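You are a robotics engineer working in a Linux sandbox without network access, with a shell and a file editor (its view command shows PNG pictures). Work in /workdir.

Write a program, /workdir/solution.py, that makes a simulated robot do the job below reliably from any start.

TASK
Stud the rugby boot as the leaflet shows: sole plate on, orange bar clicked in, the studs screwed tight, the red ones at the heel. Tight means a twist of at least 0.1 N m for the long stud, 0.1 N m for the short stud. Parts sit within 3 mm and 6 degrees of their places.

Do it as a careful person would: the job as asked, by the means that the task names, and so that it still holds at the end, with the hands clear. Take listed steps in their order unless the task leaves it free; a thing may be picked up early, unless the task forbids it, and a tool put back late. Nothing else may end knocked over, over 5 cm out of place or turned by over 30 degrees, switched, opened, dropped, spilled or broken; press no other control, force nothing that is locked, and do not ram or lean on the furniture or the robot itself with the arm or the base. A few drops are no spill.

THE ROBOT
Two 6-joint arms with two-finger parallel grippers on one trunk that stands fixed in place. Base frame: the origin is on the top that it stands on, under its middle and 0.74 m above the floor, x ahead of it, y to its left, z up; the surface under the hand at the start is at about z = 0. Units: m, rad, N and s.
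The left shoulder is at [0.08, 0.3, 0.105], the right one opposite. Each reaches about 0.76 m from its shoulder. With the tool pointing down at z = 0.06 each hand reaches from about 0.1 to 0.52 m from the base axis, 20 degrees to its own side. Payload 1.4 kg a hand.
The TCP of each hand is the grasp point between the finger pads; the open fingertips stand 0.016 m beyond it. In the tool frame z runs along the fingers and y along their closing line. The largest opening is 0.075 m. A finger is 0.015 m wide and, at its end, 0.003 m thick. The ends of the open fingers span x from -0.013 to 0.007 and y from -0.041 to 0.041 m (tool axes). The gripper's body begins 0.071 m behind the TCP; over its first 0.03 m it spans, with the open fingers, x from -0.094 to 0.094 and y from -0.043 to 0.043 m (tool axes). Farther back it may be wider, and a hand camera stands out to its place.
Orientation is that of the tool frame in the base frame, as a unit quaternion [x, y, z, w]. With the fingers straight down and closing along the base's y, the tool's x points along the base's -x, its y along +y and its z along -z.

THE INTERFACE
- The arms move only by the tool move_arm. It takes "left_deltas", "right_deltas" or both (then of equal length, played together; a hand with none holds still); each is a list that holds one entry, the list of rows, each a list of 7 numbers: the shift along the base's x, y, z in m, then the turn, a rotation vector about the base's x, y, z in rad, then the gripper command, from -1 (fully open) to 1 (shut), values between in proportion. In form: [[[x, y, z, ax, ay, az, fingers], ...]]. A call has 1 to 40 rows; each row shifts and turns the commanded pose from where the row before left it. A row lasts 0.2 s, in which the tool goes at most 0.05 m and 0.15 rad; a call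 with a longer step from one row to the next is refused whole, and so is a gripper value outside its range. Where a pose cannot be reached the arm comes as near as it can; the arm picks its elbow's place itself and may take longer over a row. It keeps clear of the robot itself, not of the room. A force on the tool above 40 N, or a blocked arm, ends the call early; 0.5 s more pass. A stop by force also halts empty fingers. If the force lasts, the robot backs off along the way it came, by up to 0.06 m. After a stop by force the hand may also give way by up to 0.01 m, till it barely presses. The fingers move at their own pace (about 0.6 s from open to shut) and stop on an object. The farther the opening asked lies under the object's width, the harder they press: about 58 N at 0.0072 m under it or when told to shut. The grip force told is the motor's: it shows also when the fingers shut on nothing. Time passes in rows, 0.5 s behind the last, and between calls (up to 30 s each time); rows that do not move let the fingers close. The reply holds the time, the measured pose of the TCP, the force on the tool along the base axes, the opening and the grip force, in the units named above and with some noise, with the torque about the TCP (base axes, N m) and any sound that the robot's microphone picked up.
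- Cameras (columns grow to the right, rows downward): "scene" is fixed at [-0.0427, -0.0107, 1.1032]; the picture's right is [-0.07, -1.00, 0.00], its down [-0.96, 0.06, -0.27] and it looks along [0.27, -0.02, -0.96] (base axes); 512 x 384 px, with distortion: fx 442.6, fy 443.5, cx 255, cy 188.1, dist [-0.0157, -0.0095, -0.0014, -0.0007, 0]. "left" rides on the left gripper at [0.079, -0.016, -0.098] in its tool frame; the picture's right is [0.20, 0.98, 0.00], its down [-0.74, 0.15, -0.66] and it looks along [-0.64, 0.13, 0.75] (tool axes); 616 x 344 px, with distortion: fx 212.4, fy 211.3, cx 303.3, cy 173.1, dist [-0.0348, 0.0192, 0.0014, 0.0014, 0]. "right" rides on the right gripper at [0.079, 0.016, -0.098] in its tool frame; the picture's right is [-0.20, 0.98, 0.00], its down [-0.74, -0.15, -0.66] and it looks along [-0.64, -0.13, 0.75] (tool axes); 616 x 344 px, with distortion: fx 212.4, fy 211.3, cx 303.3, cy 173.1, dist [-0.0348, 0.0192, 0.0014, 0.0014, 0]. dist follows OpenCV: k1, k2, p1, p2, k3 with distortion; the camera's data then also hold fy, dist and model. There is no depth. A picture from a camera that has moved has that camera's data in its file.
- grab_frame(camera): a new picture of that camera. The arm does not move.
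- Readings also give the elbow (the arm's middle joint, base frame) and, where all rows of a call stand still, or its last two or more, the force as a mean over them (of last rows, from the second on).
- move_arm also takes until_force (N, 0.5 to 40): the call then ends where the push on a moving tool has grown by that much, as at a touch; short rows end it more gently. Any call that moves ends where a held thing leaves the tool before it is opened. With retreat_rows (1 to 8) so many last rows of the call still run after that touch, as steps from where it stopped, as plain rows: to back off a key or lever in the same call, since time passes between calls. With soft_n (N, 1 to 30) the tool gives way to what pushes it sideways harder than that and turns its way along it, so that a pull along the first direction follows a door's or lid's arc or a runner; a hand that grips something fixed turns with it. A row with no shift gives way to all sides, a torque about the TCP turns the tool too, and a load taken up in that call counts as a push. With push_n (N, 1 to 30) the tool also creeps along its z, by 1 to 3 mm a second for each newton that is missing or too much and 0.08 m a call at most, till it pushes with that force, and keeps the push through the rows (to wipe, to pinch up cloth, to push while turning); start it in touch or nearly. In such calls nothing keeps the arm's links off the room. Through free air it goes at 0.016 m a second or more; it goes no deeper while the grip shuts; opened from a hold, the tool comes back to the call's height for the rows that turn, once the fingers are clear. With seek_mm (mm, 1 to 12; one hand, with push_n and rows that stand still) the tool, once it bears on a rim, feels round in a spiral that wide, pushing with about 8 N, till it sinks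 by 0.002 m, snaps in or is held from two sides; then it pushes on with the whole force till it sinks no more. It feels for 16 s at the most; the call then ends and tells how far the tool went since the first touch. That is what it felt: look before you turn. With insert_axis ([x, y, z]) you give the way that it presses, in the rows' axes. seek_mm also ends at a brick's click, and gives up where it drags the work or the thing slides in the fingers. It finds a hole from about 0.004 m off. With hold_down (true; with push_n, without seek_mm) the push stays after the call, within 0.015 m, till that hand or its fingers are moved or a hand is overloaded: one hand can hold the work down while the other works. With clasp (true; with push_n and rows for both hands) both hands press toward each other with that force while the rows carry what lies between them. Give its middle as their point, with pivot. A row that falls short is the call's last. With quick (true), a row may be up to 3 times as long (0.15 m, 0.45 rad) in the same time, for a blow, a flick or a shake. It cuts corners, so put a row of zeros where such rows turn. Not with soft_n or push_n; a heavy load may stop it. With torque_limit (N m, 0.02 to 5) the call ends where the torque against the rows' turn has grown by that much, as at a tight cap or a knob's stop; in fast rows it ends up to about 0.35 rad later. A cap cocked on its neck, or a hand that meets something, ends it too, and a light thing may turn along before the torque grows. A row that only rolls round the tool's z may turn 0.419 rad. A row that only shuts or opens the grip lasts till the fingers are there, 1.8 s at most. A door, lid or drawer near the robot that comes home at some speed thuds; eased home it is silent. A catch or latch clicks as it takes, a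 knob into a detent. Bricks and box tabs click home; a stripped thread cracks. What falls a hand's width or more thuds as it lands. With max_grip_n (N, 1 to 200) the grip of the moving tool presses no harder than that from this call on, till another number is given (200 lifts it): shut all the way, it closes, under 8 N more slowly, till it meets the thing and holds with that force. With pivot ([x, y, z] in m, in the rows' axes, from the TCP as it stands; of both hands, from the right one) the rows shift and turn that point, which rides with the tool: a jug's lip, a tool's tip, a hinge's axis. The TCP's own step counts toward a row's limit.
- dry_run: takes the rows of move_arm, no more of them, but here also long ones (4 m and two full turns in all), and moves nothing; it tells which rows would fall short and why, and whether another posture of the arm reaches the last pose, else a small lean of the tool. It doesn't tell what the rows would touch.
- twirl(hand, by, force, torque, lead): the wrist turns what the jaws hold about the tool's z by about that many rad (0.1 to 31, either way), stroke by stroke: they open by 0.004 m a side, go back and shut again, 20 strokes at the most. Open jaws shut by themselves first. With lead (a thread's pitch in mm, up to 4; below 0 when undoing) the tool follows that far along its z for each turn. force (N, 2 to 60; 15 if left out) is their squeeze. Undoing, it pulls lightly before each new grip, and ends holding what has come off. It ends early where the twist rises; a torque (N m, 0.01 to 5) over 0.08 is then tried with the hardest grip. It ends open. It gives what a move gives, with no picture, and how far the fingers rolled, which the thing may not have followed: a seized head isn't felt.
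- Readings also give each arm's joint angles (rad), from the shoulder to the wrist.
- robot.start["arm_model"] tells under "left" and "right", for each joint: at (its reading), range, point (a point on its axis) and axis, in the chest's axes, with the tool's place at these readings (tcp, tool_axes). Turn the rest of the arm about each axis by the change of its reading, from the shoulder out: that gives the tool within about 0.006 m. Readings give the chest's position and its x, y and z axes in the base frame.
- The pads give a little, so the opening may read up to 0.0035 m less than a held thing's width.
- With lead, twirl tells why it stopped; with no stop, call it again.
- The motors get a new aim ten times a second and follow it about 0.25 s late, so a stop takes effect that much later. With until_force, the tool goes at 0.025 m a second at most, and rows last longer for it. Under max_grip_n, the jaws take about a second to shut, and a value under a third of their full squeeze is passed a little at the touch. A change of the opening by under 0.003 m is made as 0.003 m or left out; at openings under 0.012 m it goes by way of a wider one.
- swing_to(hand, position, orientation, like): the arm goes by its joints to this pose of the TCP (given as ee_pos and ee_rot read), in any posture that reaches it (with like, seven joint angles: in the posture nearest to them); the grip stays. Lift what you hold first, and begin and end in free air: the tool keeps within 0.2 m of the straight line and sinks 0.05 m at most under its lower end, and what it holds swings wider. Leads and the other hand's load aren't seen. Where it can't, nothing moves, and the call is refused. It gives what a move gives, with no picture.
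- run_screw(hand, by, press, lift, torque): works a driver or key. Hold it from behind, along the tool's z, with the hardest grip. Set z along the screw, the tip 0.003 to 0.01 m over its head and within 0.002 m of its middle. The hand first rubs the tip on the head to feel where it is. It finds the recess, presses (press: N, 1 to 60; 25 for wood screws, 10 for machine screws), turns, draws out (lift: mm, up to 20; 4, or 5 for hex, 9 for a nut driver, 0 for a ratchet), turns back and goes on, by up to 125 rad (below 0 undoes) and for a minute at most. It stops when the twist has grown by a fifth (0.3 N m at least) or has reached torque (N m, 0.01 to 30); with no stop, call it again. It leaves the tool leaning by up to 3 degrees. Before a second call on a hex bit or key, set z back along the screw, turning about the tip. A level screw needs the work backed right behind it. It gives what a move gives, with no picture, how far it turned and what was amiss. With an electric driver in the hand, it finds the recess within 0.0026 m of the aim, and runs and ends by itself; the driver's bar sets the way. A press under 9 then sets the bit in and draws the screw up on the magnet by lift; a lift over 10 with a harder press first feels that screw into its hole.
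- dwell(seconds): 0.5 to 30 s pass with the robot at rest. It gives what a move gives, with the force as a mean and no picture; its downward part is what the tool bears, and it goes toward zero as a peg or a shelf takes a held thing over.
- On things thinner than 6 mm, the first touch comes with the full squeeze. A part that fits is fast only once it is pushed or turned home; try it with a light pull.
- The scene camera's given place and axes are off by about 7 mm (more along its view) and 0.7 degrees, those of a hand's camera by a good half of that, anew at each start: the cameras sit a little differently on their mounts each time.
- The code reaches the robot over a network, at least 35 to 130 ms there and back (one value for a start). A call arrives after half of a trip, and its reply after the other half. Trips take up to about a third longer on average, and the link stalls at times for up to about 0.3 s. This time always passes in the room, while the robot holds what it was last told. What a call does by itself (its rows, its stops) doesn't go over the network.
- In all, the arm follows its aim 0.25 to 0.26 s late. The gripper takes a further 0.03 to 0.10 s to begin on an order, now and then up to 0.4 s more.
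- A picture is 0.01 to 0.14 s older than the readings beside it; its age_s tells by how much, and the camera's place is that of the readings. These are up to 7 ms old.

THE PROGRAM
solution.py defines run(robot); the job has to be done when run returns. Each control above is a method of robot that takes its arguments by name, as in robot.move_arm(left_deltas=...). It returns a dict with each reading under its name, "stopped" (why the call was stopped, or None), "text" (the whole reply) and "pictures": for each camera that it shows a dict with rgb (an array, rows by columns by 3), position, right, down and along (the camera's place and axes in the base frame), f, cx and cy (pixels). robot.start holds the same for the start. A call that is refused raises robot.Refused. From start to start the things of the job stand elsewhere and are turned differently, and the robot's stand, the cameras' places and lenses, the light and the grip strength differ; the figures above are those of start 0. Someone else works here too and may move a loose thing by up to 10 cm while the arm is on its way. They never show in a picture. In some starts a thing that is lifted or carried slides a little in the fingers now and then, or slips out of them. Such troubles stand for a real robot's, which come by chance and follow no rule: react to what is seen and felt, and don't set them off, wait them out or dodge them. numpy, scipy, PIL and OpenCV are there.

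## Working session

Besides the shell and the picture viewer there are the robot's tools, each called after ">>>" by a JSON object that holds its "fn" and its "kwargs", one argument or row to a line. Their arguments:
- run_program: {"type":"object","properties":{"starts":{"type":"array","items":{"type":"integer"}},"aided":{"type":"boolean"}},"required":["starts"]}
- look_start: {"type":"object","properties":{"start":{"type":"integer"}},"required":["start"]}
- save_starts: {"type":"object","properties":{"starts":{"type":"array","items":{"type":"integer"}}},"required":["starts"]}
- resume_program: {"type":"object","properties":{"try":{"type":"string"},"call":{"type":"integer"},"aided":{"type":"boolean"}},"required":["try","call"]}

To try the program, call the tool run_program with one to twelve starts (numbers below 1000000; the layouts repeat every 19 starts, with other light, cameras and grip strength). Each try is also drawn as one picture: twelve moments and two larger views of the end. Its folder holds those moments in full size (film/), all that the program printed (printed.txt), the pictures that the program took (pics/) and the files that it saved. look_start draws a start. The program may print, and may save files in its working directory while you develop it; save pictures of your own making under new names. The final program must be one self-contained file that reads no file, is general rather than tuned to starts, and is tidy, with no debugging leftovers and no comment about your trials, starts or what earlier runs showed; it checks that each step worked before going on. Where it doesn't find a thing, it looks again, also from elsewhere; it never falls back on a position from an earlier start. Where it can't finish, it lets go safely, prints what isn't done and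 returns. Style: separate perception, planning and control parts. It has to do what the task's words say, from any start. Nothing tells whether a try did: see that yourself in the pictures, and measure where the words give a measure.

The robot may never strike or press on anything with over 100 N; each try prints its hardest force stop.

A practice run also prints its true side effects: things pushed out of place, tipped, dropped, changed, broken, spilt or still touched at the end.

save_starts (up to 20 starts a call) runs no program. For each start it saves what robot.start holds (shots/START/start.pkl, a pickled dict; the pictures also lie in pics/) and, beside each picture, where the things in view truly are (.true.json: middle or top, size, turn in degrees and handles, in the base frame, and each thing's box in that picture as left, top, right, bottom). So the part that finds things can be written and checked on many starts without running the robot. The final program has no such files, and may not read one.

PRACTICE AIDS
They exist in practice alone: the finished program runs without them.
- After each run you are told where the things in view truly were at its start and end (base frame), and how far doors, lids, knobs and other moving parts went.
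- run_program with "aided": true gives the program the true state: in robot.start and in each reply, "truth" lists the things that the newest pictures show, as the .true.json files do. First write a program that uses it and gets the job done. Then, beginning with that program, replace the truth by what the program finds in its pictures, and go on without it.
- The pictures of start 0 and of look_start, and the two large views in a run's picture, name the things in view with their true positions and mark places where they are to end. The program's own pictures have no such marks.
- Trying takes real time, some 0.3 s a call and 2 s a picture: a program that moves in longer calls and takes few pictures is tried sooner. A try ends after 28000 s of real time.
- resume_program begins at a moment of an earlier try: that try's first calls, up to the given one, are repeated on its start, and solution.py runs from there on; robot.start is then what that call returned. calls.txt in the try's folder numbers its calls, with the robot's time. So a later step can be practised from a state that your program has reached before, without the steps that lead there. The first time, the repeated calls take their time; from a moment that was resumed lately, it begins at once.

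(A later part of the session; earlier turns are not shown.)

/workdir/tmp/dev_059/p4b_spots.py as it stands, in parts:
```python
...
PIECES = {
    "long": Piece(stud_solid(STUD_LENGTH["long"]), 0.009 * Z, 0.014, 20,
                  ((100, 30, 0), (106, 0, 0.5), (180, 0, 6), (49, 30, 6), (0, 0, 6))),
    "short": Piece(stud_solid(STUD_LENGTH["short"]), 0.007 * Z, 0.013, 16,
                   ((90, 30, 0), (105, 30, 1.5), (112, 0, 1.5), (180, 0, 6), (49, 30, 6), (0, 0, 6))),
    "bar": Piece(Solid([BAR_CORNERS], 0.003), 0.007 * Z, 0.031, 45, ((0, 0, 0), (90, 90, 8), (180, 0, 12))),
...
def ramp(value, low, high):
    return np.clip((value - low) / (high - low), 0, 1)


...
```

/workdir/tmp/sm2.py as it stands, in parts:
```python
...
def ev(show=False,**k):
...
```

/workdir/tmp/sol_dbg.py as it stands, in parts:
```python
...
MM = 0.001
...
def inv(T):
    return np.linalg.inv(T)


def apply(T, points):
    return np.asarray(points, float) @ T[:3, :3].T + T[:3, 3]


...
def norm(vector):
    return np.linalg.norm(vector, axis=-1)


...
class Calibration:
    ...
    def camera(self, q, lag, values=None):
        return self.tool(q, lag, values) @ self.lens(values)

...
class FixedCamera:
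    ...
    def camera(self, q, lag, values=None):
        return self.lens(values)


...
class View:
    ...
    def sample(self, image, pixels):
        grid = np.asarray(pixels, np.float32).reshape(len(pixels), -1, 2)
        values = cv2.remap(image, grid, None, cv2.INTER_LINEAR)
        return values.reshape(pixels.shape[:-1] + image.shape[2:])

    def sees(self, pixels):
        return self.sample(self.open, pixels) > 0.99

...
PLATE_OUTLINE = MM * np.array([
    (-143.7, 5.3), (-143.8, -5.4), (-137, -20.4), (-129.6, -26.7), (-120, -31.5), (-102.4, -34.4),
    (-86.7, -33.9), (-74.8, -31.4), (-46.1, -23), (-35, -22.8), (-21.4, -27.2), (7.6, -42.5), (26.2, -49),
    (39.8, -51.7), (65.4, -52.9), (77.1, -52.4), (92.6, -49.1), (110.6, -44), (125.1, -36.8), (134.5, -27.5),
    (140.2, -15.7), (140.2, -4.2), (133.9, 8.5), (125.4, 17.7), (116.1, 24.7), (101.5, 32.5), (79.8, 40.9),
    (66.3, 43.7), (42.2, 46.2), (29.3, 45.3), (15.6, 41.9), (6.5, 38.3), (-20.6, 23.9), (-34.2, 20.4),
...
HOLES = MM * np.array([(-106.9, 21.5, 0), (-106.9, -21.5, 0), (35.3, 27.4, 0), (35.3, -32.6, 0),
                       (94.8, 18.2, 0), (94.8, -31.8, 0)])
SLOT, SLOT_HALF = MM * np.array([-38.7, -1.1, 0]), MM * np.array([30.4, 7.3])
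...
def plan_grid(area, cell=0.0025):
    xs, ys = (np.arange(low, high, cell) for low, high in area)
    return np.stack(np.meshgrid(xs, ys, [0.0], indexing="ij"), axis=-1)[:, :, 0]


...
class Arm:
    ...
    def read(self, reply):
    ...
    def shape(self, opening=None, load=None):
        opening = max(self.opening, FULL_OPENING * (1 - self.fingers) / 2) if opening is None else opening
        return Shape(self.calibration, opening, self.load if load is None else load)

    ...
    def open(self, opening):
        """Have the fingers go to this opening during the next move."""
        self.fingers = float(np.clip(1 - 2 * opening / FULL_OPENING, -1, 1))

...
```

View /workdir/tmp/a.png

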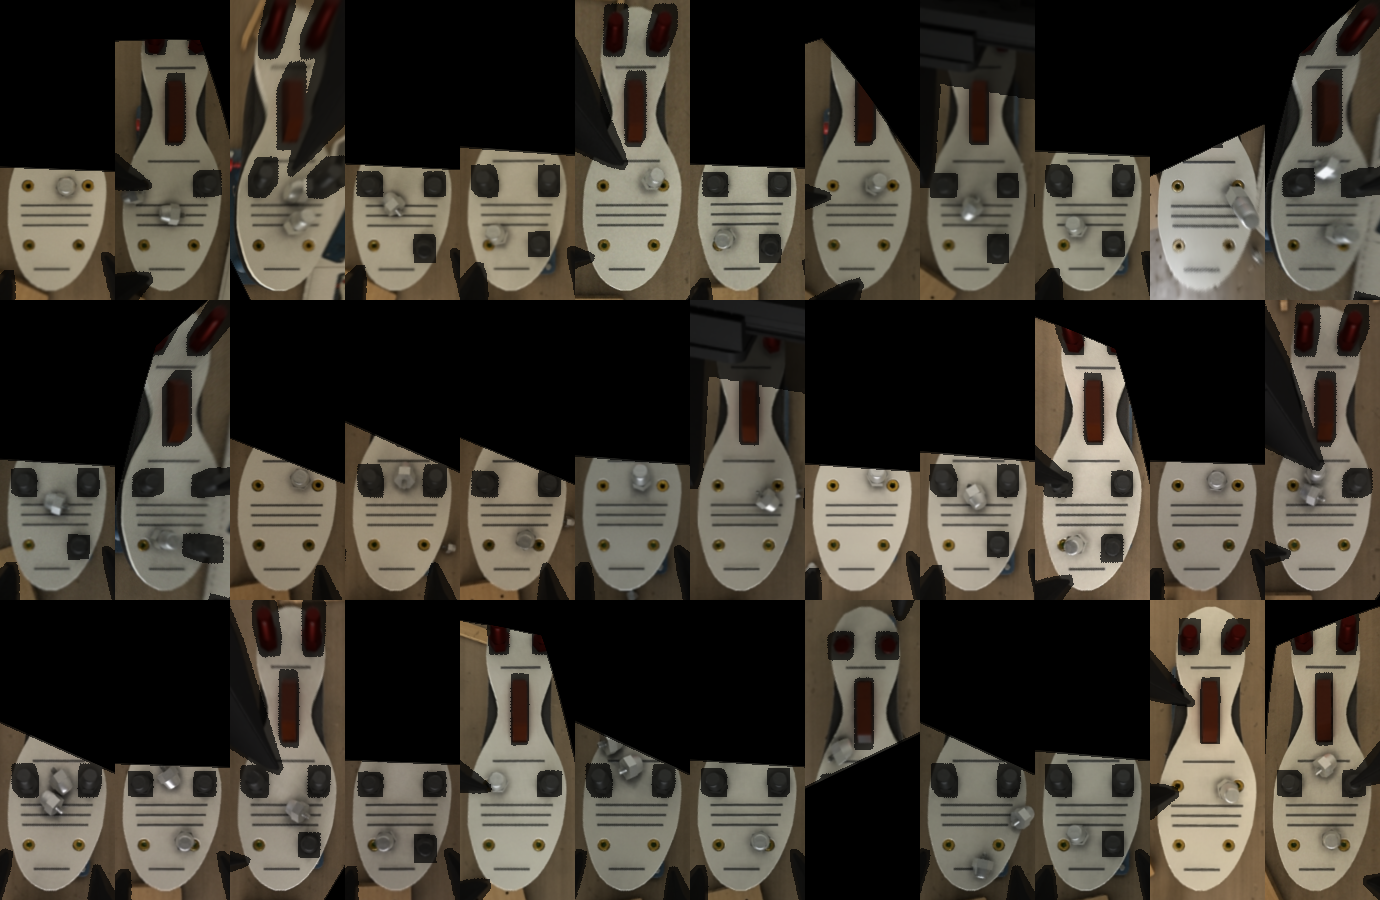

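```bash
cd /workdir; cat > tmp/sm4.py <<'E'
exec(open('/workdir/tmp/sm2.py').read().split("if __name__=='__main__':\n    ev(True)")[0])
def smudge(view,T,studs,dbg=None,cap=0.06,floor=0.02,sig=6,rs=0.014,eps=0.15,lift=0.5,pre=0.8,rh=0.008,er=7,ms=0.004):
    cell=0.001
    points=plan_grid(((-0.15,0.15),(-0.06,0.055)),cell)
    pixels=view.pixels(apply(T,points))
    inside=cv2.fillPoly(np.zeros(points.shape[:2],np.uint8),[np.round((PLATE_OUTLINE-points[0,0,:2])/cell)[:,::-1].astype(np.int32)],1)
    seen=(cv2.erode(inside*view.sees(pixels).astype(np.uint8),np.ones((er,er)))>0)&(norm(points[:,:,None]-HOLES).min(-1)>rh)
    seen&=(abs(points-SLOT)[...,:2]>SLOT_HALF+ms).any(-1)
    for p in studs: seen&=norm((points-p)[...,:2])>rs
    if seen.sum()<600: return None,0
    shade=cv2.GaussianBlur(np.log(view.sample(view.rgb,pixels)[...,1]+6),(0,0),pre)
    rough=np.clip(abs(np.gradient(shade,axis=1))-floor,0,cap)/cap*seen
    score=cv2.GaussianBlur(rough,(0,0),sig)/(cv2.GaussianBlur(seen*1.0,(0,0),sig)+eps)
    i=np.unravel_index(score.argmax(),score.shape)
    if dbg is not None: dbg.append(np.hstack([rough*200+55*seen,score*800]).clip(0,255).astype(np.uint8)[::1,::1])
    eye=apply(inv(T),view.camera[:3,3]); p=points[i]
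    return p+(eye-p)*lift*0.01/eye[2],score[i]
if __name__=='__main__':
    ev(True); ev(floor=0.03); ev(floor=0.015,cap=0.04); ev(lift=1); ev(sig=8); ev(rs=0.016); ev(eps=0.3); ev(rh=0.009); ev(pre=1.2)
E
python tmp/sm4.py
```

```text
{} hits 153 score [0.117 0.143 0.203 0.266] err [ 8.5 11.6 16.8] bias [0.3 0.3] | false 137 [0.209 0.416 0.467 0.474] | miss [0.294 0.446 0.174 0.427 0.213 0.192 0.29  0.311 0.171 0.32  0.297 0.188 0.502 0.197 0.238 0.186 0.185 0.226 0.477 0.456 0.457 0.338 0.449 0.461 0.292 0.342 0.418 0.448
 0.286 0.358 0.321 0.093 0.349 0.428 0.346 0.213 0.244 0.156 0.351 0.359 0.313 0.328 0.332 0.131 0.302 0.271 0.242 0.311 0.197 0.472 0.399 0.361 0.31 ]
{'floor': 0.03} hits 150 score [0.067 0.097 0.141 0.199] err [ 8.4 12.  17.4] bias [0.6 0.4] | false 137 [0.133 0.335 0.397 0.402] | miss [0.215 0.369 0.138 0.069 0.374 0.143 0.125 0.22  0.217 0.248 0.139 0.274 0.234 0.113 0.457 0.128 0.153 0.081 0.121 0.097 0.157 0.419 0.392 0.387 0.372 0.391 0.198 0.362
 0.378 0.179 0.278 0.267 0.067 0.292 0.382 0.067 0.304 0.131 0.188 0.093 0.296 0.271 0.238 0.249 0.249 0.111 0.23  0.149 0.208 0.167 0.253 0.142 0.409 0.308 0.284 0.222]
{'floor': 0.015, 'cap': 0.04} hits 158 score [0.172 0.252 0.326 0.387] err [ 8.7 11.4 17.8] bias [-0.3  0.2] | false 139 [0.349 0.556 0.591 0.595] | miss [0.433 0.585 0.337 0.591 0.335 0.404 0.41  0.392 0.349 0.573 0.362 0.4   0.312 0.356 0.34  0.566 0.562 0.576 0.472 0.584 0.583 0.443 0.467 0.517 0.575 0.46  0.343 0.493
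 0.454 0.516 0.415 0.375 0.352 0.28  0.497 0.441 0.47  0.468 0.173 0.461 0.507 0.39  0.377 0.405 0.28  0.578 0.556 0.501 0.444]
{'lift': 1} hits 159 score [0.117 0.144 0.202 0.266] err [ 9.  14.5 17.6] bias [ 0.5 -0.7] | false 137 [0.209 0.416 0.467 0.474] | miss [0.294 0.446 0.318 0.213 0.354 0.192 0.317 0.29  0.311 0.284 0.32  0.297 0.188 0.197 0.238 0.186 0.185 0.226 0.456 0.457 0.338 0.449 0.461 0.292 0.342 0.418 0.448 0.286
 0.358 0.093 0.213 0.156 0.419 0.359 0.313 0.328 0.332 0.131 0.302 0.271 0.242 0.311 0.197 0.472 0.399 0.361 0.31 ]
{'sig': 8} hits 151 score [0.073 0.11  0.154 0.202] err [ 7.  10.  16.3] bias [-0.1  0.4] | false 138 [0.171 0.362 0.404 0.405] | miss [0.243 0.386 0.33  0.173 0.417 0.157 0.238 0.261 0.131 0.25  0.246 0.156 0.419 0.163 0.205 0.151 0.161 0.173 0.394 0.39  0.391 0.283 0.382 0.394 0.247 0.286 0.35  0.383
 0.248 0.161 0.302 0.266 0.269 0.345 0.257 0.175 0.196 0.329 0.126 0.286 0.305 0.265 0.281 0.282 0.089 0.259 0.289 0.289 0.219 0.206 0.261 0.133 0.409 0.345 0.313 0.252]
{'rs': 0.016} hits 154 score [0.091 0.138 0.202 0.266] err [ 8.5 11.4 16.8] bias [0.1 0.4] | false 137 [0.209 0.416 0.467 0.474] | miss [0.294 0.446 0.174 0.427 0.213 0.192 0.29  0.311 0.172 0.32  0.297 0.188 0.502 0.197 0.238 0.186 0.185 0.226 0.477 0.456 0.457 0.338 0.449 0.461 0.292 0.342 0.418 0.448
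 0.286 0.358 0.321 0.349 0.428 0.346 0.213 0.244 0.156 0.351 0.359 0.313 0.328 0.332 0.135 0.302 0.271 0.242 0.311 0.166 0.472 0.399 0.361 0.31 ]
{'eps': 0.3} hits 159 score [0.08  0.124 0.178 0.234] err [ 8.4 11.2 16.8] bias [0.4 0.6] | false 137 [0.156 0.322 0.366 0.372] | miss [0.225 0.351 0.147 0.343 0.161 0.145 0.221 0.237 0.151 0.279 0.226 0.142 0.441 0.149 0.181 0.141 0.142 0.171 0.415 0.357 0.358 0.353 0.362 0.224 0.325 0.352 0.221 0.276
 0.279 0.276 0.35  0.272 0.162 0.193 0.295 0.278 0.241 0.254 0.256 0.103 0.232 0.208 0.184 0.238 0.151 0.371 0.236]
{'rh': 0.009} hits 153 score [0.117 0.143 0.202 0.266] err [ 8.5 11.6 16.8] bias [0.2 0.6] | false 137 [0.209 0.416 0.467 0.474] | miss [0.294 0.446 0.174 0.417 0.213 0.192 0.29  0.311 0.171 0.32  0.297 0.188 0.502 0.197 0.238 0.186 0.185 0.226 0.477 0.456 0.457 0.338 0.449 0.461 0.292 0.342 0.418 0.448
 0.286 0.358 0.322 0.093 0.349 0.428 0.346 0.213 0.244 0.156 0.351 0.359 0.313 0.328 0.332 0.131 0.302 0.271 0.242 0.311 0.197 0.472 0.399 0.361 0.31 ]
{'pre': 1.2} hits 135 score [0.101 0.131 0.174 0.235] err [ 9.  12.3 16.3] bias [-0.2  0.2] | false 140 [0.208 0.418 0.47  0.479] | miss [0.302 0.45  0.155 0.097 0.423 0.224 0.194 0.183 0.148 0.295 0.318 0.135 0.296 0.3   0.183 0.189 0.109 0.5   0.198 0.24  0.103 0.19  0.173 0.228 0.466 0.463 0.462 0.344
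 0.452 0.466 0.297 0.349 0.426 0.456 0.284 0.208 0.364 0.323 0.099 0.327 0.429 0.087 0.338 0.213 0.226 0.409 0.171 0.352 0.363 0.323 0.105 0.34  0.105 0.112 0.339 0.151
 0.144 0.319 0.208 0.287 0.168 0.124 0.135 0.115 0.246 0.32  0.189 0.478 0.398 0.366 0.315]
```

View /workdir/tmp/a.png

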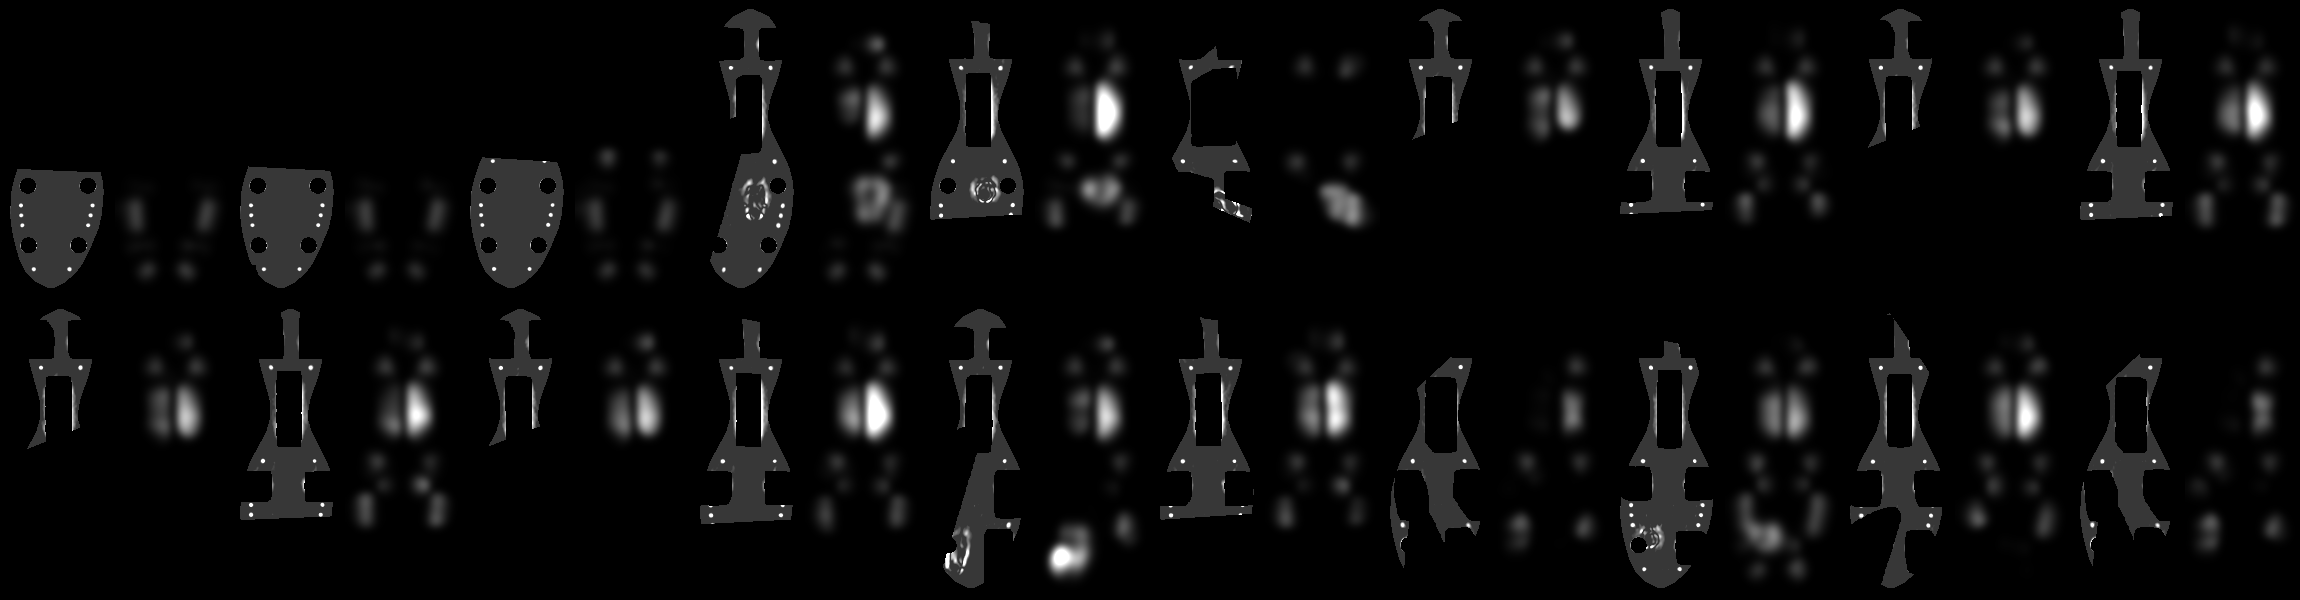

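```bash
cd /workdir; cat > tmp/sm4.py <<'E'
exec(open('/workdir/tmp/sm2.py').read().split("if __name__=='__main__':\n    ev(True)")[0])
def smudge(view,T,studs,dbg=None,cap=0.04,floor=0.015,sig=7,rs=0.014,eps=0.15,lift=0.7,pre=0.8,rh=0.008,er=7,ms=0.006,close=7,it=3,rad=16,both=0):
    cell=0.001
    points=plan_grid(((-0.15,0.15),(-0.06,0.055)),cell)
    pixels=view.pixels(apply(T,points))
    inside=cv2.fillPoly(np.zeros(points.shape[:2],np.uint8),[np.round((PLATE_OUTLINE-points[0,0,:2])/cell)[:,::-1].astype(np.int32)],1)
    seen=(cv2.erode(inside*view.sees(pixels).astype(np.uint8),np.ones((er,er)))>0)&(norm(points[:,:,None]-HOLES).min(-1)>rh)
    seen&=abs(points-SLOT)[...,0]>SLOT_HALF[0]+ms
    for p in studs: seen&=norm((points-p)[...,:2])>rs
    if seen.sum()<600: return None,0
    shade=cv2.GaussianBlur(cv2.morphologyEx(np.log(view.sample(view.rgb,pixels)[...,1]+6),cv2.MORPH_CLOSE,np.ones((close,1))),(0,0),pre)
    rough=np.clip(np.hypot(np.gradient(shade,axis=1),both*np.gradient(shade,axis=0))-floor,0,cap)/cap*seen
    score=cv2.GaussianBlur(rough,(0,0),sig)/(cv2.GaussianBlur(seen*1.0,(0,0),sig)+eps)
    i=np.unravel_index(score.argmax(),score.shape)
    if dbg is not None: dbg.append(np.hstack([rough*200+55*seen,score*800]).clip(0,255).astype(np.uint8)[::1,::1])
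    eye=apply(inv(T),view.camera[:3,3]); p=points[i]
    for _ in range(it):
        w=rough*(norm(points-p)<rad*cell); p=(points*w[...,None]).sum((0,1))/(w.sum()+1e-9)
    return p+(eye-p)*lift*0.01/eye[2],score[i]
if __name__=='__main__':
    ev(True); ev(floor=0.02); ev(floor=0.01,cap=0.03); ev(lift=0.3); ev(sig=9); ev(rs=0.016); ev(eps=0.4); ev(close=5); ev(both=1); ev(both=0.5);ev(rad=20)
E
python tmp/sm4.py
```

```text
{} hits 193 score [0.11  0.154 0.214 0.285] err [ 7.7 11.7 17.6] bias [1.  0.7] | false 134 [0.09  0.167 0.18  0.186] | miss [0.302 0.538 0.205 0.222 0.524 0.133 0.201 0.086 0.19  0.076 0.424 0.121 0.22 ]
{'floor': 0.02} hits 191 score [0.08  0.115 0.171 0.247] err [ 7.6 12.1 17.3] bias [1.3 0.7] | false 134 [0.06  0.132 0.146 0.149] | miss [0.264 0.508 0.121 0.161 0.18  0.491 0.103 0.163 0.082 0.057 0.049 0.375 0.153 0.089 0.194]
{'floor': 0.01, 'cap': 0.03} hits 196 score [0.208 0.265 0.333 0.398] err [ 7.7 11.2 17.8] bias [0.6 0.6] | false 134 [0.167 0.253 0.275 0.28 ] | miss [0.609 0.308 0.304 0.202 0.276 0.178 0.283 0.154 0.534 0.256]
{'lift': 0.3} hits 183 score [0.11  0.154 0.213 0.281] err [ 6.7 11.3 17.4] bias [1.3 1.4] | false 135 [0.091 0.17  0.184 0.382] | miss [0.474 0.428 0.302 0.538 0.205 0.222 0.524 0.741 0.378 0.133 0.392 0.201 0.471 0.376 0.086 0.304 0.19  0.463 0.389 0.163 0.076 0.424 0.121 0.22 ]
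{'sig': 9} hits 194 score [0.088 0.128 0.17  0.23 ] err [ 7.6 11.9 17.3] bias [1.1 0.6] | false 134 [0.061 0.113 0.128 0.131] | miss [0.252 0.474 0.143 0.15  0.455 0.392 0.087 0.136 0.06  0.056 0.358 0.139]
{'rs': 0.016} hits 199 score [0.11  0.15  0.208 0.282] err [ 7.6 11.3 17.2] bias [1.  0.9] | false 131 [0.045 0.106 0.129 0.147] | miss [0.302 0.538 0.524 0.098 0.065 0.075 0.424]
{'eps': 0.4} hits 197 score [0.088 0.122 0.17  0.23 ] err [ 7.6 11.9 17.6] bias [0.9 0.7] | false 133 [0.058 0.111 0.122 0.126] | miss [0.237 0.434 0.109 0.422 0.088 0.057 0.052 0.346 0.149]
{'close': 5} hits 198 score [0.111 0.171 0.232 0.304] err [ 7.6 10.9 17.8] bias [0.6 0.5] | false 133 [0.095 0.173 0.185 0.188] | miss [0.533 0.206 0.227 0.131 0.088 0.12  0.43  0.221]
{'both': 1} hits 200 score [0.163 0.252 0.308 0.387] err [ 7.3 12.5 17.9] bias [1.6 0.2] | false 132 [0.121 0.203 0.218 0.238] | miss [0.597 0.429 0.56  0.506 0.507 0.136]
{'both': 0.5} hits 198 score [0.096 0.188 0.251 0.329] err [ 7.5 13.4 17.9] bias [1.8 0.6] | false 133 [0.094 0.173 0.188 0.189] | miss [0.356 0.546 0.207 0.223 0.134 0.089 0.435 0.224]
{'rad': 20} hits 196 score [0.11  0.154 0.215 0.288] err [ 5.1 10.6 17.7] bias [ 0.9 -0.1] | false 134 [0.09  0.167 0.18  0.186] | miss [0.538 0.205 0.222 0.133 0.201 0.086 0.19  0.076 0.121 0.22 ]
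```

View /workdir/tmp/a.png

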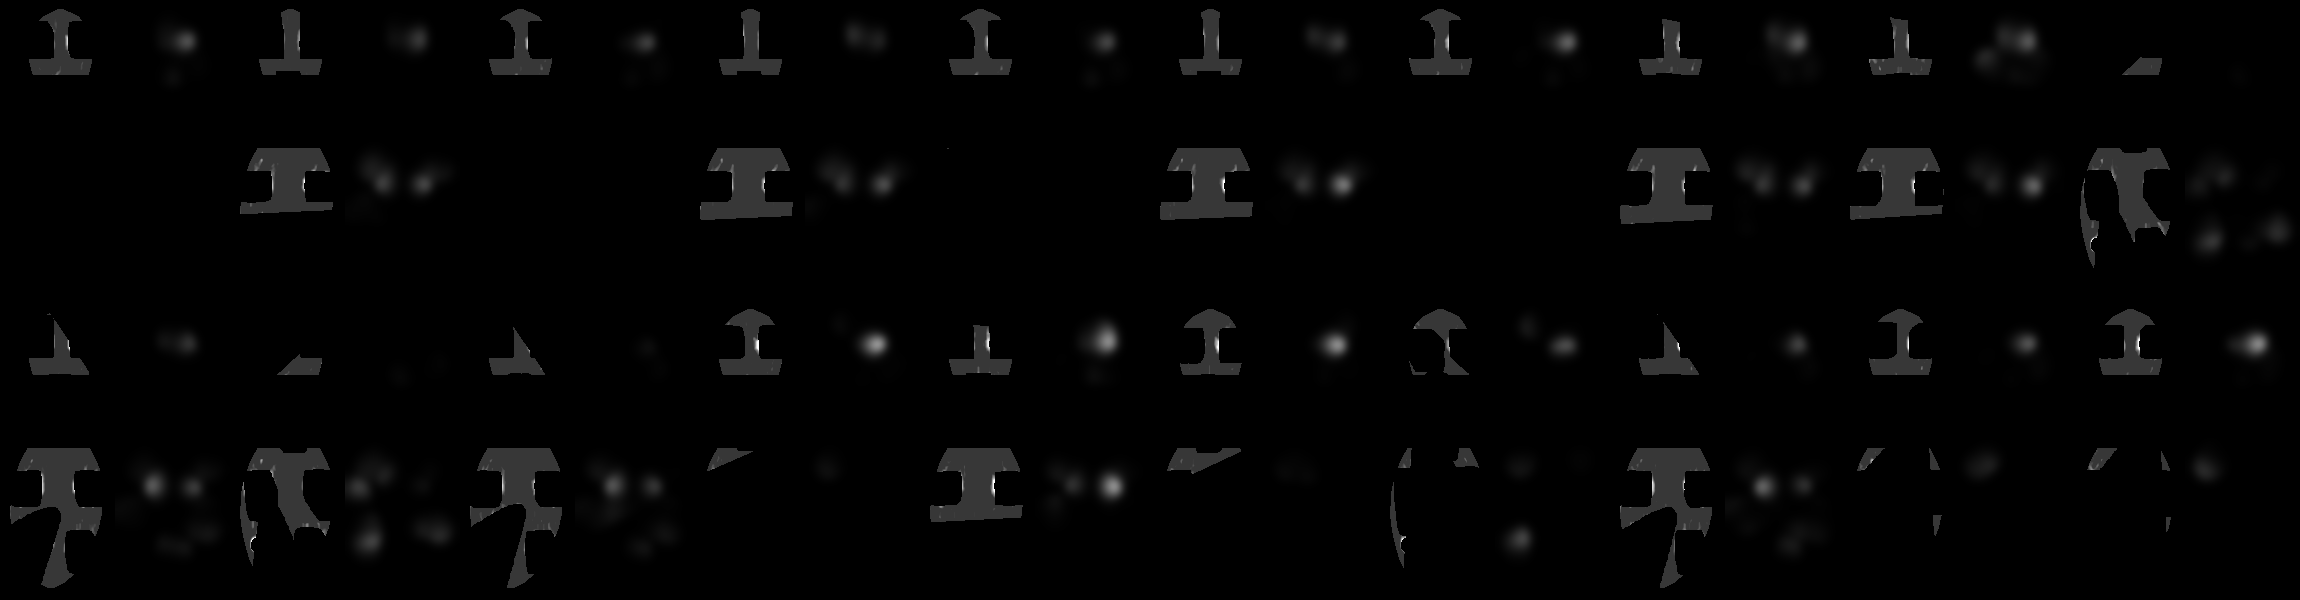

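```bash
cd /workdir; cat > tmp/sm5.py <<'E'
exec(open('/workdir/tmp/sm4.py').read().split("if __name__=='__main__':\n    ev(True); ev(floor=0.02)")[0])
base=dict(both=1,sig=9,rs=0.017,rad=22,eps=0.3,close=5)
def e(**k): ev(**{**base,**k})
e(); e(floor=0.02); e(rad=26); e(rs=0.019); e(lift=0.4); e(lift=1); e(close=7); e(floor=0.01,cap=0.03); e(cap=0.02)
S0=S
S=[s for s in S0 if s[6] and (lambda w: np.arccos(w[2]/norm(w)))(apply(inv(s[3]),s[2].camera[:3,3])-s[6][0][1])<0.5]+[s for s in S0 if not s[6]]
print('top only')
e(); e(rad=26); e(lift=0.4); e(lift=1)
E
python tmp/sm5.py
```

```text
{'both': 1, 'sig': 9, 'rs': 0.017, 'rad': 22, 'eps': 0.3, 'close': 5} hits 202 score [0.118 0.206 0.265 0.322] err [ 3.7 12.7 17.5] bias [ 0.4 -0.2] | false 138 [0.071 0.226 0.279 0.306] | miss [0.359 0.449 0.29  0.353]
{'both': 1, 'sig': 9, 'rs': 0.017, 'rad': 22, 'eps': 0.3, 'close': 5, 'floor': 0.02} hits 202 score [0.09  0.157 0.217 0.279] err [ 3.9 12.8 17.4] bias [ 0.6 -0.2] | false 138 [0.049 0.178 0.229 0.261] | miss [0.309 0.414 0.24  0.299]
{'both': 1, 'sig': 9, 'rs': 0.017, 'rad': 26, 'eps': 0.3, 'close': 5} hits 203 score [0.118 0.206 0.266 0.322] err [ 3.4 12.2 17.3] bias [ 0.5 -0.1] | false 138 [0.071 0.226 0.279 0.306] | miss [0.359 0.29  0.303]
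{'both': 1, 'sig': 9, 'rs': 0.019, 'rad': 22, 'eps': 0.3, 'close': 5} hits 202 score [0.118 0.207 0.264 0.322] err [ 3.6 12.9 17.5] bias [ 0.4 -0.3] | false 138 [0.069 0.225 0.279 0.306] | miss [0.359 0.449 0.29  0.353]
{'both': 1, 'sig': 9, 'rs': 0.017, 'rad': 22, 'eps': 0.3, 'close': 5, 'lift': 0.4} hits 187 score [0.118 0.2   0.262 0.317] err [ 3.2  7.6 17.7] bias [-0.1  0. ] | false 139 [0.072 0.239 0.295 0.306] | miss [0.359 0.436 0.412 0.355 0.449 0.29  0.428 0.353 0.303 0.396 0.387 0.464 0.356 0.379 0.425 0.374 0.313 0.326 0.396]
{'both': 1, 'sig': 9, 'rs': 0.017, 'rad': 22, 'eps': 0.3, 'close': 5, 'lift': 1} hits 205 score [0.118 0.206 0.266 0.322] err [ 4.1 12.7 16.9] bias [-0.3 -0.5] | false 137 [0.069 0.226 0.279 0.306] | miss [0.29 0.45]
{'both': 1, 'sig': 9, 'rs': 0.017, 'rad': 22, 'eps': 0.3, 'close': 7} hits 204 score [0.088 0.184 0.226 0.286] err [ 3.7 12.3 16.4] bias [ 1.  -0.2] | false 132 [0.043 0.111 0.131 0.152] | miss [0.437 0.252]
{'both': 1, 'sig': 9, 'rs': 0.017, 'rad': 22, 'eps': 0.3, 'close': 5, 'floor': 0.01, 'cap': 0.03} hits 202 score [0.209 0.31  0.373 0.424] err [ 3.6 13.4 17.8] bias [ 0.1 -0.2] | false 138 [0.14  0.348 0.393 0.398] | miss [0.472 0.392 0.4   0.444]
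{'both': 1, 'sig': 9, 'rs': 0.017, 'rad': 22, 'eps': 0.3, 'close': 5, 'cap': 0.02} hits 203 score [0.188 0.305 0.368 0.419] err [ 3.5 13.1 17.9] bias [ 0.1 -0.2] | false 138 [0.127 0.346 0.384 0.392] | miss [0.469 0.388 0.396]
top only
{'both': 1, 'sig': 9, 'rs': 0.017, 'rad': 22, 'eps': 0.3, 'close': 5} hits 107 score [0.118 0.195 0.243 0.282] err [ 3.   4.7 15.5] bias [-0.1  0.5] | false 138 [0.071 0.226 0.279 0.306] | miss []
{'both': 1, 'sig': 9, 'rs': 0.017, 'rad': 26, 'eps': 0.3, 'close': 5} hits 107 score [0.118 0.195 0.243 0.282] err [ 3.1  5.  16.5] bias [0.  0.3] | false 138 [0.071 0.226 0.279 0.306] | miss []
{'both': 1, 'sig': 9, 'rs': 0.017, 'rad': 22, 'eps': 0.3, 'close': 5, 'lift': 0.4} hits 107 score [0.118 0.195 0.243 0.282] err [ 2.9  4.6 17.7] bias [0.1 0.1] | false 139 [0.072 0.239 0.295 0.306] | miss []
{'both': 1, 'sig': 9, 'rs': 0.017, 'rad': 22, 'eps': 0.3, 'close': 5, 'lift': 1} hits 107 score [0.118 0.195 0.243 0.282] err [ 3.3  5.6 16.1] bias [-0.2  0.8] | false 137 [0.069 0.226 0.279 0.306] | miss []
```

```bash
cd /workdir; cat tmp/ed.py; cat mk; cat final.py; cat dev/dbg.py; sed -n 1,110p dev/p3_vision.py
```

```text
def sub(f,a,b):
    s=open('/workdir/dev/'+f+'.py').read(); assert s.count(a)==1,(f,a[:80],s.count(a)); open('/workdir/dev/'+f+'.py','w').write(s.replace(a,b))
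def cut(f,a,b,new):
    """replace from marker a up to (not including) marker b; b=None means end of file"""
    s=open('/workdir/dev/'+f+'.py').read(); assert s.count(a)==1,(f,a[:80],s.count(a)); i=s.index(a); j=len(s) if b is None else s.index(b,i+1)
    open('/workdir/dev/'+f+'.py','w').write(s[:i]+new+s[j:])
#!/bin/bash
cd /workdir; cat $(cat parts.txt) dev/dbg.py "$@" > solution.py; python -c "import solution"
# builds the final solution.py from the parts, without the debug notes
import re,ast
s=''.join(open('/workdir/'+f).read() for f in open('/workdir/parts.txt').read().split())
s=s.replace('def note(*a):\n    pass\n\n\n','')
s=re.sub(r'(?m)^ +note\(.*\)\n','',s)
s=re.sub(r'\n+(# =+\n# [^\n]*\n# =+\n)\n*(class |def |@)',r'\n\n\n\1\n\n\2',s)
s=re.sub(r'\n+(# =+\n# [^\n]*\n# =+\n)\n*(?=[A-Z#])',r'\n\n\n\1\n',s)
s=re.sub(r'\n{4,}','\n\n\n',s)
assert not re.search(r'\bnote\(',s); ast.parse(s)
open('/workdir/solution.py','w').write(s); print(len(s.split('\n')),'lines')

import pickle,time,traceback
work=run
np.set_printoptions(precision=4, suppress=True, linewidth=170)
LOG=[]; TRUTH={}
_look=Arm.look; _read=Arm.read; _play=Arm.play
class Spy:
    def __init__(s,r): s.r=r; s.start=r.start; s.Refused=r.Refused; s.truth=[]; s.clock=0; s.tag=''
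    def __getattr__(s,n):
        def f(**k):
            r=getattr(s.r,n)(**k); s.last=r; s.clock=r.get('clock',s.clock)
            if r.get('truth'): s.truth=r['truth']
            if n=='grab_frame':
                s.pic=r['pictures'][k['camera']]
                if k['camera']=='scene':
                    p=dict(s.pic); p['rgb']=cv2.imencode('.png',p['rgb'])[1]; LOG.append(('view',dict(hand=None,pic=p,truth=s.truth,clock=s.clock,tag=s.tag)))
            return r
        return f
def look(arm):
    v=_look(arm); p=dict(arm.robot.pic); p['rgb']=cv2.imencode('.png',p['rgb'])[1]
    LOG.append(('view',dict(hand=arm.hand,pic=p,q=arm.q,lag=arm.lag,opening=arm.opening,truth=arm.robot.truth,clock=arm.robot.clock,tag=arm.robot.tag,values=arm.calibration.values))); return v
def play(arm,aims,*a,**k):
    q0=arm.q; x=None
    try: r=_play(arm,aims,*a,**k)
    except Trouble as e: x=e; r=str(e)
    LOG.append(('play',dict(hand=arm.hand,q0=q0,aims=np.array(aims),aim=arm.aim,q=arm.q,stopped=r,k=k,text=' '.join(l for l in arm.robot.last['text'].split('\n') if 'heard' in l or 'reach' in l or 'stopped' in l),clock=arm.robot.clock,tag=arm.robot.tag,friction=arm.friction.copy(),offset=arm.offset.copy(),tool=arm.tool,opening=arm.opening,force=arm.robot.last[arm.hand+'_wrist_force'],torque=arm.robot.last[arm.hand+'_wrist_torque'],truth=arm.robot.truth)))
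    if x: raise x
    return r
Arm.look=look; Arm.play=play
def brief(x):
    if isinstance(x,Part): return dict(kind=x.kind,T=x.T,ground=x.ground,score=x.score,middle=x.middle)
    if isinstance(x,Move): return dict(hand=x.arm.hand,take=x.take,leave=x.leave,merit=x.merit,final=x.final,opening=x.opening)
    return x
def note(tag,*a): SPY.tag=tag; LOG.append(('note',dict(tag=tag,a=[brief(x) for x in a],clock=SPY.clock,truth=SPY.truth,tools={x.hand:x.tool for x in JOB[0].arms},things={k:t.T for k,t in JOB[0].scene.things.items()})))
JOB=[]; _init=Job.__init__
def init(s,r): _init(s,r); JOB.append(s)
Job.__init__=init
def run(robot):
    global SPY
    SPY=robot=Spy(robot); LOG.append(('start',{**robot.start,'pictures':{k:{**p,'rgb':None} for k,p in robot.start['pictures'].items()}}))
    try: work(robot)
    except Exception: t=traceback.format_exc().split('\n'); print(t[-2],'|',[l.split(', in ')[-1]+':'+l.split(',')[1][6:] for l in t if l.startswith('  File')][2:])
    finally: pickle.dump(LOG,open('log.pkl','wb'))

# ======================================================================================
# Perception: pictures, edge models and their fit
# ======================================================================================

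# Corners (mm) of one finger, with y from its pad, and of the gripper's body.
FINGER_HULL = MM * np.array([(5, 0, 16.8), (-7.3, 0, 11.8), (7, 2.5, 15.5), (10, 20, -50), (11, 0, -60),
                             (11, 21, -70), (-52, 0, -46), (-52, 0, -70)])
BODY_HULL = MM * np.array([(x, y, z) for x, z in ((12, -63), (-40, -60), (12, -95)) for y in (-58, 58)])
WORK_AREA = ((-0.1, 0.9), (-0.7, 0.7))


class View:
    """A hand camera's picture and the arm's state. Poses named M are those of things in the camera's frame."""

    def __init__(self, picture, calibration=None, q=None, lag=None, opening=None):
        self.calibration, self.q, self.lag, self.opening = calibration, q, lag, opening
        self.rgb = cv2.GaussianBlur(np.asarray(picture["rgb"], np.float32), (0, 0), 0.6)
        self.focal = np.array([picture["f"], picture.get("fy", picture["f"])])
        self.centre = np.array([picture["cx"], picture["cy"]])
        self.dist = np.array(picture.get("dist", [0] * 5), float)
        self.open = self.bare().open

    def bare(self):
        """The same view with nothing marked as unseen."""
        view = copy.copy(self)
        view.open = np.pad(np.ones_like(self.rgb[2:-2, 2:-2, 0]), 2)
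        return view

    def project(self, points):
        depth = np.maximum(points[..., 2], 1e-3)
        x, y = np.clip(points[..., 0] / depth, -3, 3), np.clip(points[..., 1] / depth, -3, 3)
        k1, k2, p1, p2, k3 = self.dist
        r2 = np.minimum(x * x + y * y, 3.5)
        gain = 1 + r2 * (k1 + r2 * (k2 + r2 * k3))
        bent = np.stack([x * gain + 2 * p1 * x * y + p2 * (r2 + 2 * x * x),
                         y * gain + 2 * p2 * x * y + p1 * (r2 + 2 * y * y)], axis=-1)
        return np.where(points[..., 2:] > 0.005, bent * self.focal + self.centre, -999.0)

    @property
    def camera(self):
        return self.calibration.camera(self.q, self.lag)

    def pixels(self, points):
        """Where points of the base frame lie in the picture."""
        return self.project(apply(inv(self.camera), points))

    def rays(self, pixels):
        K = np.array([[self.focal[0], 0, self.centre[0]], [0, self.focal[1], self.centre[1]], [0, 0, 1]])
        flat = cv2.undistortPoints(np.reshape(pixels, (-1, 1, 2)).astype(float), K, self.dist)[:, 0]
        return np.c_[flat, np.ones(len(flat))]

    def sample(self, image, pixels):
        grid = np.asarray(pixels, np.float32).reshape(len(pixels), -1, 2)
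        values = cv2.remap(image, grid, None, cv2.INTER_LINEAR)
        return values.reshape(pixels.shape[:-1] + image.shape[2:])

    def sees(self, pixels):
        return self.sample(self.open, pixels) > 0.99

    def silhouette(self, corners, grow=0):
        """The picture's pixels that a convex body with these corners (camera frame) covers."""
        mask = np.zeros(self.open.shape, np.uint8)
        corners = corners[corners[:, 2] > 0.01]
        if len(corners) >= 3:
            share = np.linspace(0, 1, 5)[:, None, None, None]
            points = (share * corners[:, None] + (1 - share) * corners).reshape(-1, 3)
            cv2.fillConvexPoly(mask, cv2.convexHull(np.round(self.project(points)).astype(np.int32)), 1)
        return cv2.dilate(mask, np.ones((2 * grow + 1,) * 2, np.uint8)) > 0

    def without(self, bodies, grow=1):
        """The same view with what these convex bodies hide marked as unseen."""
        view = copy.copy(self)
        view.open = self.open.copy()
        for corners in bodies:
            view.open[self.silhouette(corners, grow)] = 0
        return view

    def hide_balls(self, centres, radii):
        rows, columns = self.open.shape
        coarse = np.stack(np.meshgrid(np.arange(1.5, columns, 4), np.arange(1.5, rows, 4)), axis=-1)
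        rays, centres = self.rays(coarse), apply(inv(self.camera), centres)
        along = rays @ centres.T / norm(rays)[:, None]
        free = ((along < 0) | (norm(centres) ** 2 - along ** 2 > np.square(radii))).all(1).reshape(coarse.shape[:2])
        self.open *= cv2.resize(free.astype(np.float32), (columns, rows), interpolation=cv2.INTER_NEAREST)

    def past_hand(self, grow=2):
        finger = FINGER_HULL + (0, self.opening / 2, 0)
        to_lens = inv(self.calibration.lens())
        return self.without([apply(to_lens, body) for body in (finger, finger * (1, -1, 1), BODY_HULL)], grow)


class Edges:
    """Points on edges, the stretch that each stands for, and the colour by which its left outshines its right."""

    def __init__(self, points, along, colour):
        self.points, self.along, self.colour = points, along, np.broadcast_to(colour, points.shape)

    def __add__(self, other):
        return Edges(*(np.vstack(pair) for pair in zip(self.parts(), other.parts())))

    def __getitem__(self, which):
        return Edges(*(part[which] for part in self.parts()))

    def parts(self):
        return self.points, self.along, self.colour

    def moved(self, T):
        return Edges(apply(T, self.points), self.along @ T[:3, :3].T, self.colour)
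```

```bash
cd /workdir; cat dev/p1_plan.py; cat tmp/tr.py; ls runs | tail -8; ls runs/061* -d | head -20
```

```text
# ======================================================================================
# Planning: paths
# ======================================================================================

JOINT_WEIGHT = np.array([0.4, 0.4, 0.35, 0.25, 0.17, 0.1])      # tool travel (m) for one rad


def joint_line(a, b, step=0.012):
    count = max(1, int(np.ceil(norm((b - a) * JOINT_WEIGHT) / step)))
    return a + (b - a) * np.arange(1, count + 1)[:, None] / count


def find_path(shape, start, goal, obstacles, margin=0.02):
    """Corner points of a free joint path (RRT-Connect, then shortened), or None."""
    chain, rng = shape.chain, np.random.default_rng(0)
    ends = np.array([start, goal])
    room = shape.clearance(ends, obstacles) - 0.002

    def free(a, b):
        line = joint_line(a, b)
        needed = (room + 0.25 * norm((line[:, None] - ends) * JOINT_WEIGHT)).min(1)
        ok = shape.clearance(line, obstacles) >= np.minimum(needed, margin)
        return len(line) if ok.all() else int(np.argmin(ok)), line

    def joined(a, b):
        count, line = free(a, b)
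        return count == len(line)

    def grow(tree, target):
        near = int(np.argmin(norm((np.array([q for q, _ in tree]) - target) * JOINT_WEIGHT)))
        count, line = free(tree[near][0], target)
        if count:
            tree.append((line[count - 1] if count == len(line) else line[(count - 1) * 2 // 3], near))
        return count > 0, count == len(line)

    def branch(tree):
        nodes, k = [], len(tree) - 1
        while k is not None:
            nodes.append(tree[k][0])
            k = tree[k][1]
        return nodes

    if joined(start, goal):
        return [goal]
    trees = [[(start, None)], [(goal, None)]]
    for attempt in range(1200):
        spread = np.array([0.2, 0.4, 0.4, 0.4, 0.3, 0.3]) * min(0.5 + attempt / 100, 2)
        sample = start + rng.random() * (goal - start) + rng.normal(size=6) * spread - [0, 0.15, 0.15, 0, 0, 0]
        sample = np.clip(sample, np.maximum(chain.low + 0.04, [-9, -0.9, 0.45, -9, -1.2, -9]),
                         np.minimum(chain.high - 0.04, [9, 9, 9, 9, 1.2, 9]))
        first, second = trees[attempt % 2], trees[1 - attempt % 2]
        if grow(first, sample)[0] and grow(second, first[-1][0])[1]:
            path = branch(trees[0])[::-1] + branch(trees[1])[1:]
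            break
    else:
        return None
    for _ in range(40):
        if len(path) < 3:
            break
        i, j = np.sort(rng.choice(len(path) - 1, 2, replace=False))
        a, b = (path[k] + rng.random() * (path[k + 1] - path[k]) for k in (i, j))
        if joined(a, b):
            path = path[:i + 1] + [a, b] + path[j + 1:]
    corners, k = [], 0
    while k < len(path) - 1:
        k = next((j for j in range(len(path) - 1, k + 1, -1) if joined(path[k], path[j])), k + 1)
        corners.append(path[k])
    return corners


def paced(chain, corners, step):
    """Points along a joint path, a row apart; they come closer at its ends and corners."""
    path = []
    for a, b in zip(corners, corners[1:]):
        T = chain.forward(a + (b - a) * np.linspace(0, 1, 9)[:, None])
        moves = untwist(inv(T[:-1]) @ T[1:])
        rows = 8 * max(norm(moves[:, :3]).max(), norm(moves[:, 3:]).max() * min(0.27, step / 0.1)) / step
        pace = np.r_[0.5, np.ones(max(int(np.ceil(rows - 1.25)), 0)), 0.5, 0.25]
        path += list(a + (b - a) * (np.cumsum(pace) / pace.sum())[:, None])


def between(A, B, step, spot=PINCH):
    """Tool poses from A to B that take `spot` along a straight line."""
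    a, b, turn = apply(A, spot), apply(B, spot), rotvec(B[:3, :3] @ A[:3, :3].T)
    count = int(max(1, np.ceil(norm(b - a) / step), np.ceil(norm(turn) / min(6 * step, 0.13))))
    return np.array([at(a + (b - a) * s, rot(turn * s) @ A[:3, :3], spot) for s in np.arange(1, count + 1) / count])
import pickle,sys,glob,numpy as np
# timeline of stud events with the true loose studs
for f in sorted(glob.glob(f'/workdir/runs/{sys.argv[1]}*/log.pkl')):
    L=pickle.load(open(f,'rb')); out=[]; on=False
    for k,e in L:
        if k!='note': continue
        t,a=e['tag'],e['a']
        if t=='bar done': on=True
        if not on: continue
        s=None
        if t=='trouble': s='!'+{'(dr':'DROP','no ':'unseen','the':a[0][4:22]}.get(a[0][:3],a[0][:22])
        elif t=='stray': s=f"s{a[0]['score']:.0f}"
        elif t=='overview': s='ov'
        elif t=='not there': s='nt'+('^' if a[1][2]>0.1 else '')
        elif t=='plan':
            p=a[0]; ts=[x for x in e['truth'] if x['name']==p['kind']+' stud']
            x=min(ts,key=lambda x:np.linalg.norm(np.array(x['centre'])-p['middle'])) if ts else None
            if p['middle'][2]>0.1: s=f"P^(t{np.degrees(np.arccos(min(1,p['T'][2,2]))):.0f}/{x and x['tilt']} z{x and x['centre'][2]} e{x and 1e3*np.linalg.norm(np.array(x['centre'])-p['middle']):.0f})"+('' if a[1] else 'none')
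            else: s='P'+('' if a[1] else 'none')
        elif t=='started': s='OK|'
        elif t=='in hand': s='h'
        if s: out.append(s)
    s=' '.join(out)
    import re
    s=re.sub(r'((?:(?:s\d+|ov|nt\^?) )+!unseen ?){3,}',lambda m:' '.join(m.group(0).split('!unseen')[:1])+'!unseen x'+str(m.group(0).count('unseen'))+' ',s)
    print(f.split('/')[-2][4:],s,'\n')
061_start223
061_start224
061_start226
061_start227
061_start229
061_start230
061_start231
061_start232
runs/061_start214
runs/061_start218
runs/061_start220
runs/061_start221
runs/061_start223
runs/061_start224
runs/061_start226
runs/061_start227
runs/061_start229
runs/061_start230
runs/061_start231
runs/061_start232
```

```bash
cd /workdir; python - <<'E'
exec(open('/workdir/tmp/ed.py').read())
s=open('dev/p4b_spots.py').read()
s+='''

def blemish(view, T, kind, taken):
    """Where a loose part shows most clearly on the plate in pose T, which has studs in the places `taken`, and how
    clearly. A grey stud has the plate's colour, so it is told by being rough once the grooves are filled in."""
    points = plan_grid(((-0.15, 0.15), (-0.06, 0.055)), MM)
    outline = np.round((PLATE_OUTLINE - points[0, 0, :2]) / MM).astype(np.int32)[:, ::-1]
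    pixels, inside = view.pixels(apply(T, points)), cv2.fillPoly(np.zeros(points.shape[:2], np.uint8), [outline], 1)
    seen = cv2.erode(inside * view.sees(pixels), np.ones((7, 7))) > 0
    red, green, _ = np.moveaxis(np.log(view.sample(view.rgb, pixels) + 6), -1, 0)
    if kind == "short":
        shade = cv2.GaussianBlur(cv2.morphologyEx(green, cv2.MORPH_CLOSE, np.ones((7, 1))), (0, 0), 0.8)
        marks = ramp(np.hypot(*np.gradient(shade)), 0.015, 0.055)
        seen &= abs(points - SLOT)[..., 0] > SLOT_HALF[0] + 0.006
        for hole in HOLES:
            seen &= norm(points - hole) > (0.017 if any(norm(hole - place) < 0.005 for place in taken) else 0.008)
    else:
        marks = ramp(red - green, 0.45, 0.7)
    clear = cv2.GaussianBlur(marks * seen, (0, 0), 9) / (cv2.GaussianBlur(1.0 * seen, (0, 0), 9) + 0.3)
    point = points[np.unravel_index(clear.argmax(), clear.shape)]
    for _ in range(3):
        near = marks * seen * (norm(points - point) < PIECES[kind].radius + 0.009) + 1e-9
        point = (points * near[..., None]).sum((0, 1)) / near.sum()
    sight = apply(inv(T), view.camera[:3, 3]) - point
    return apply(T, point + 0.007 * sight / sight[2]), clear.max()
'''
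open('dev/p4b_spots.py','w').write(s)
E
cat $(cat parts.txt) dev/dbg.py > tmp/sol_dbg2.py
cat > tmp/sm6.py <<'E'
exec(open('/workdir/tmp/sm2.py').read().split("if __name__=='__main__':\n    ev(True)")[0])
import sol_dbg2 as N
for kind in ('short','long'):
    hit=[];false=[];miss=[];bad=[]
    for run,clock,v0,T,studs,loose,vis in S:
        v=copy.copy(v0); v.rgb=v0.rgb.astype(np.float32); v.open=v0.open.astype(np.float32)
        if kind=='short' and any(k=='long' for k,_,_ in loose): continue
        P,s=N.blemish(v,T,kind,[np.r_[p[:2],0] for p in studs]); p=apply(inv(T),P)
        mine=[x for x in loose if x[0]==kind]; vv=[x for x in vis if x[0]==kind]
        near=[norm((q-p)[:2]) for _,q,t in mine if norm((q-p)[:2])<0.018]
        if near and vv: hit.append((s,near[0]))
        elif not near: (miss if vv else false).append(s)
    h=np.array(hit)
    print(kind,'hits',len(h),np.percentile(h[:,0],[0,2,5,25,50]).round(3),(1e3*np.percentile(h[:,1],[50,90,100])).round(1),'false',len(false),np.percentile(false,[50,95,99,100]).round(3),'miss',np.round(miss,2))
E
python tmp/sm6.py
```

```text
short hits 204 [0.088 0.156 0.184 0.226 0.285] [ 3.7 12.3 16.4] false 119 [0.046 0.115 0.134 0.152] miss [0.44 0.25]
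long hits 27 [0.174 0.211 0.254 0.294 0.362] [ 2.6  5.2 10.4] false 350 [0. 0. 0. 0.] miss []
```

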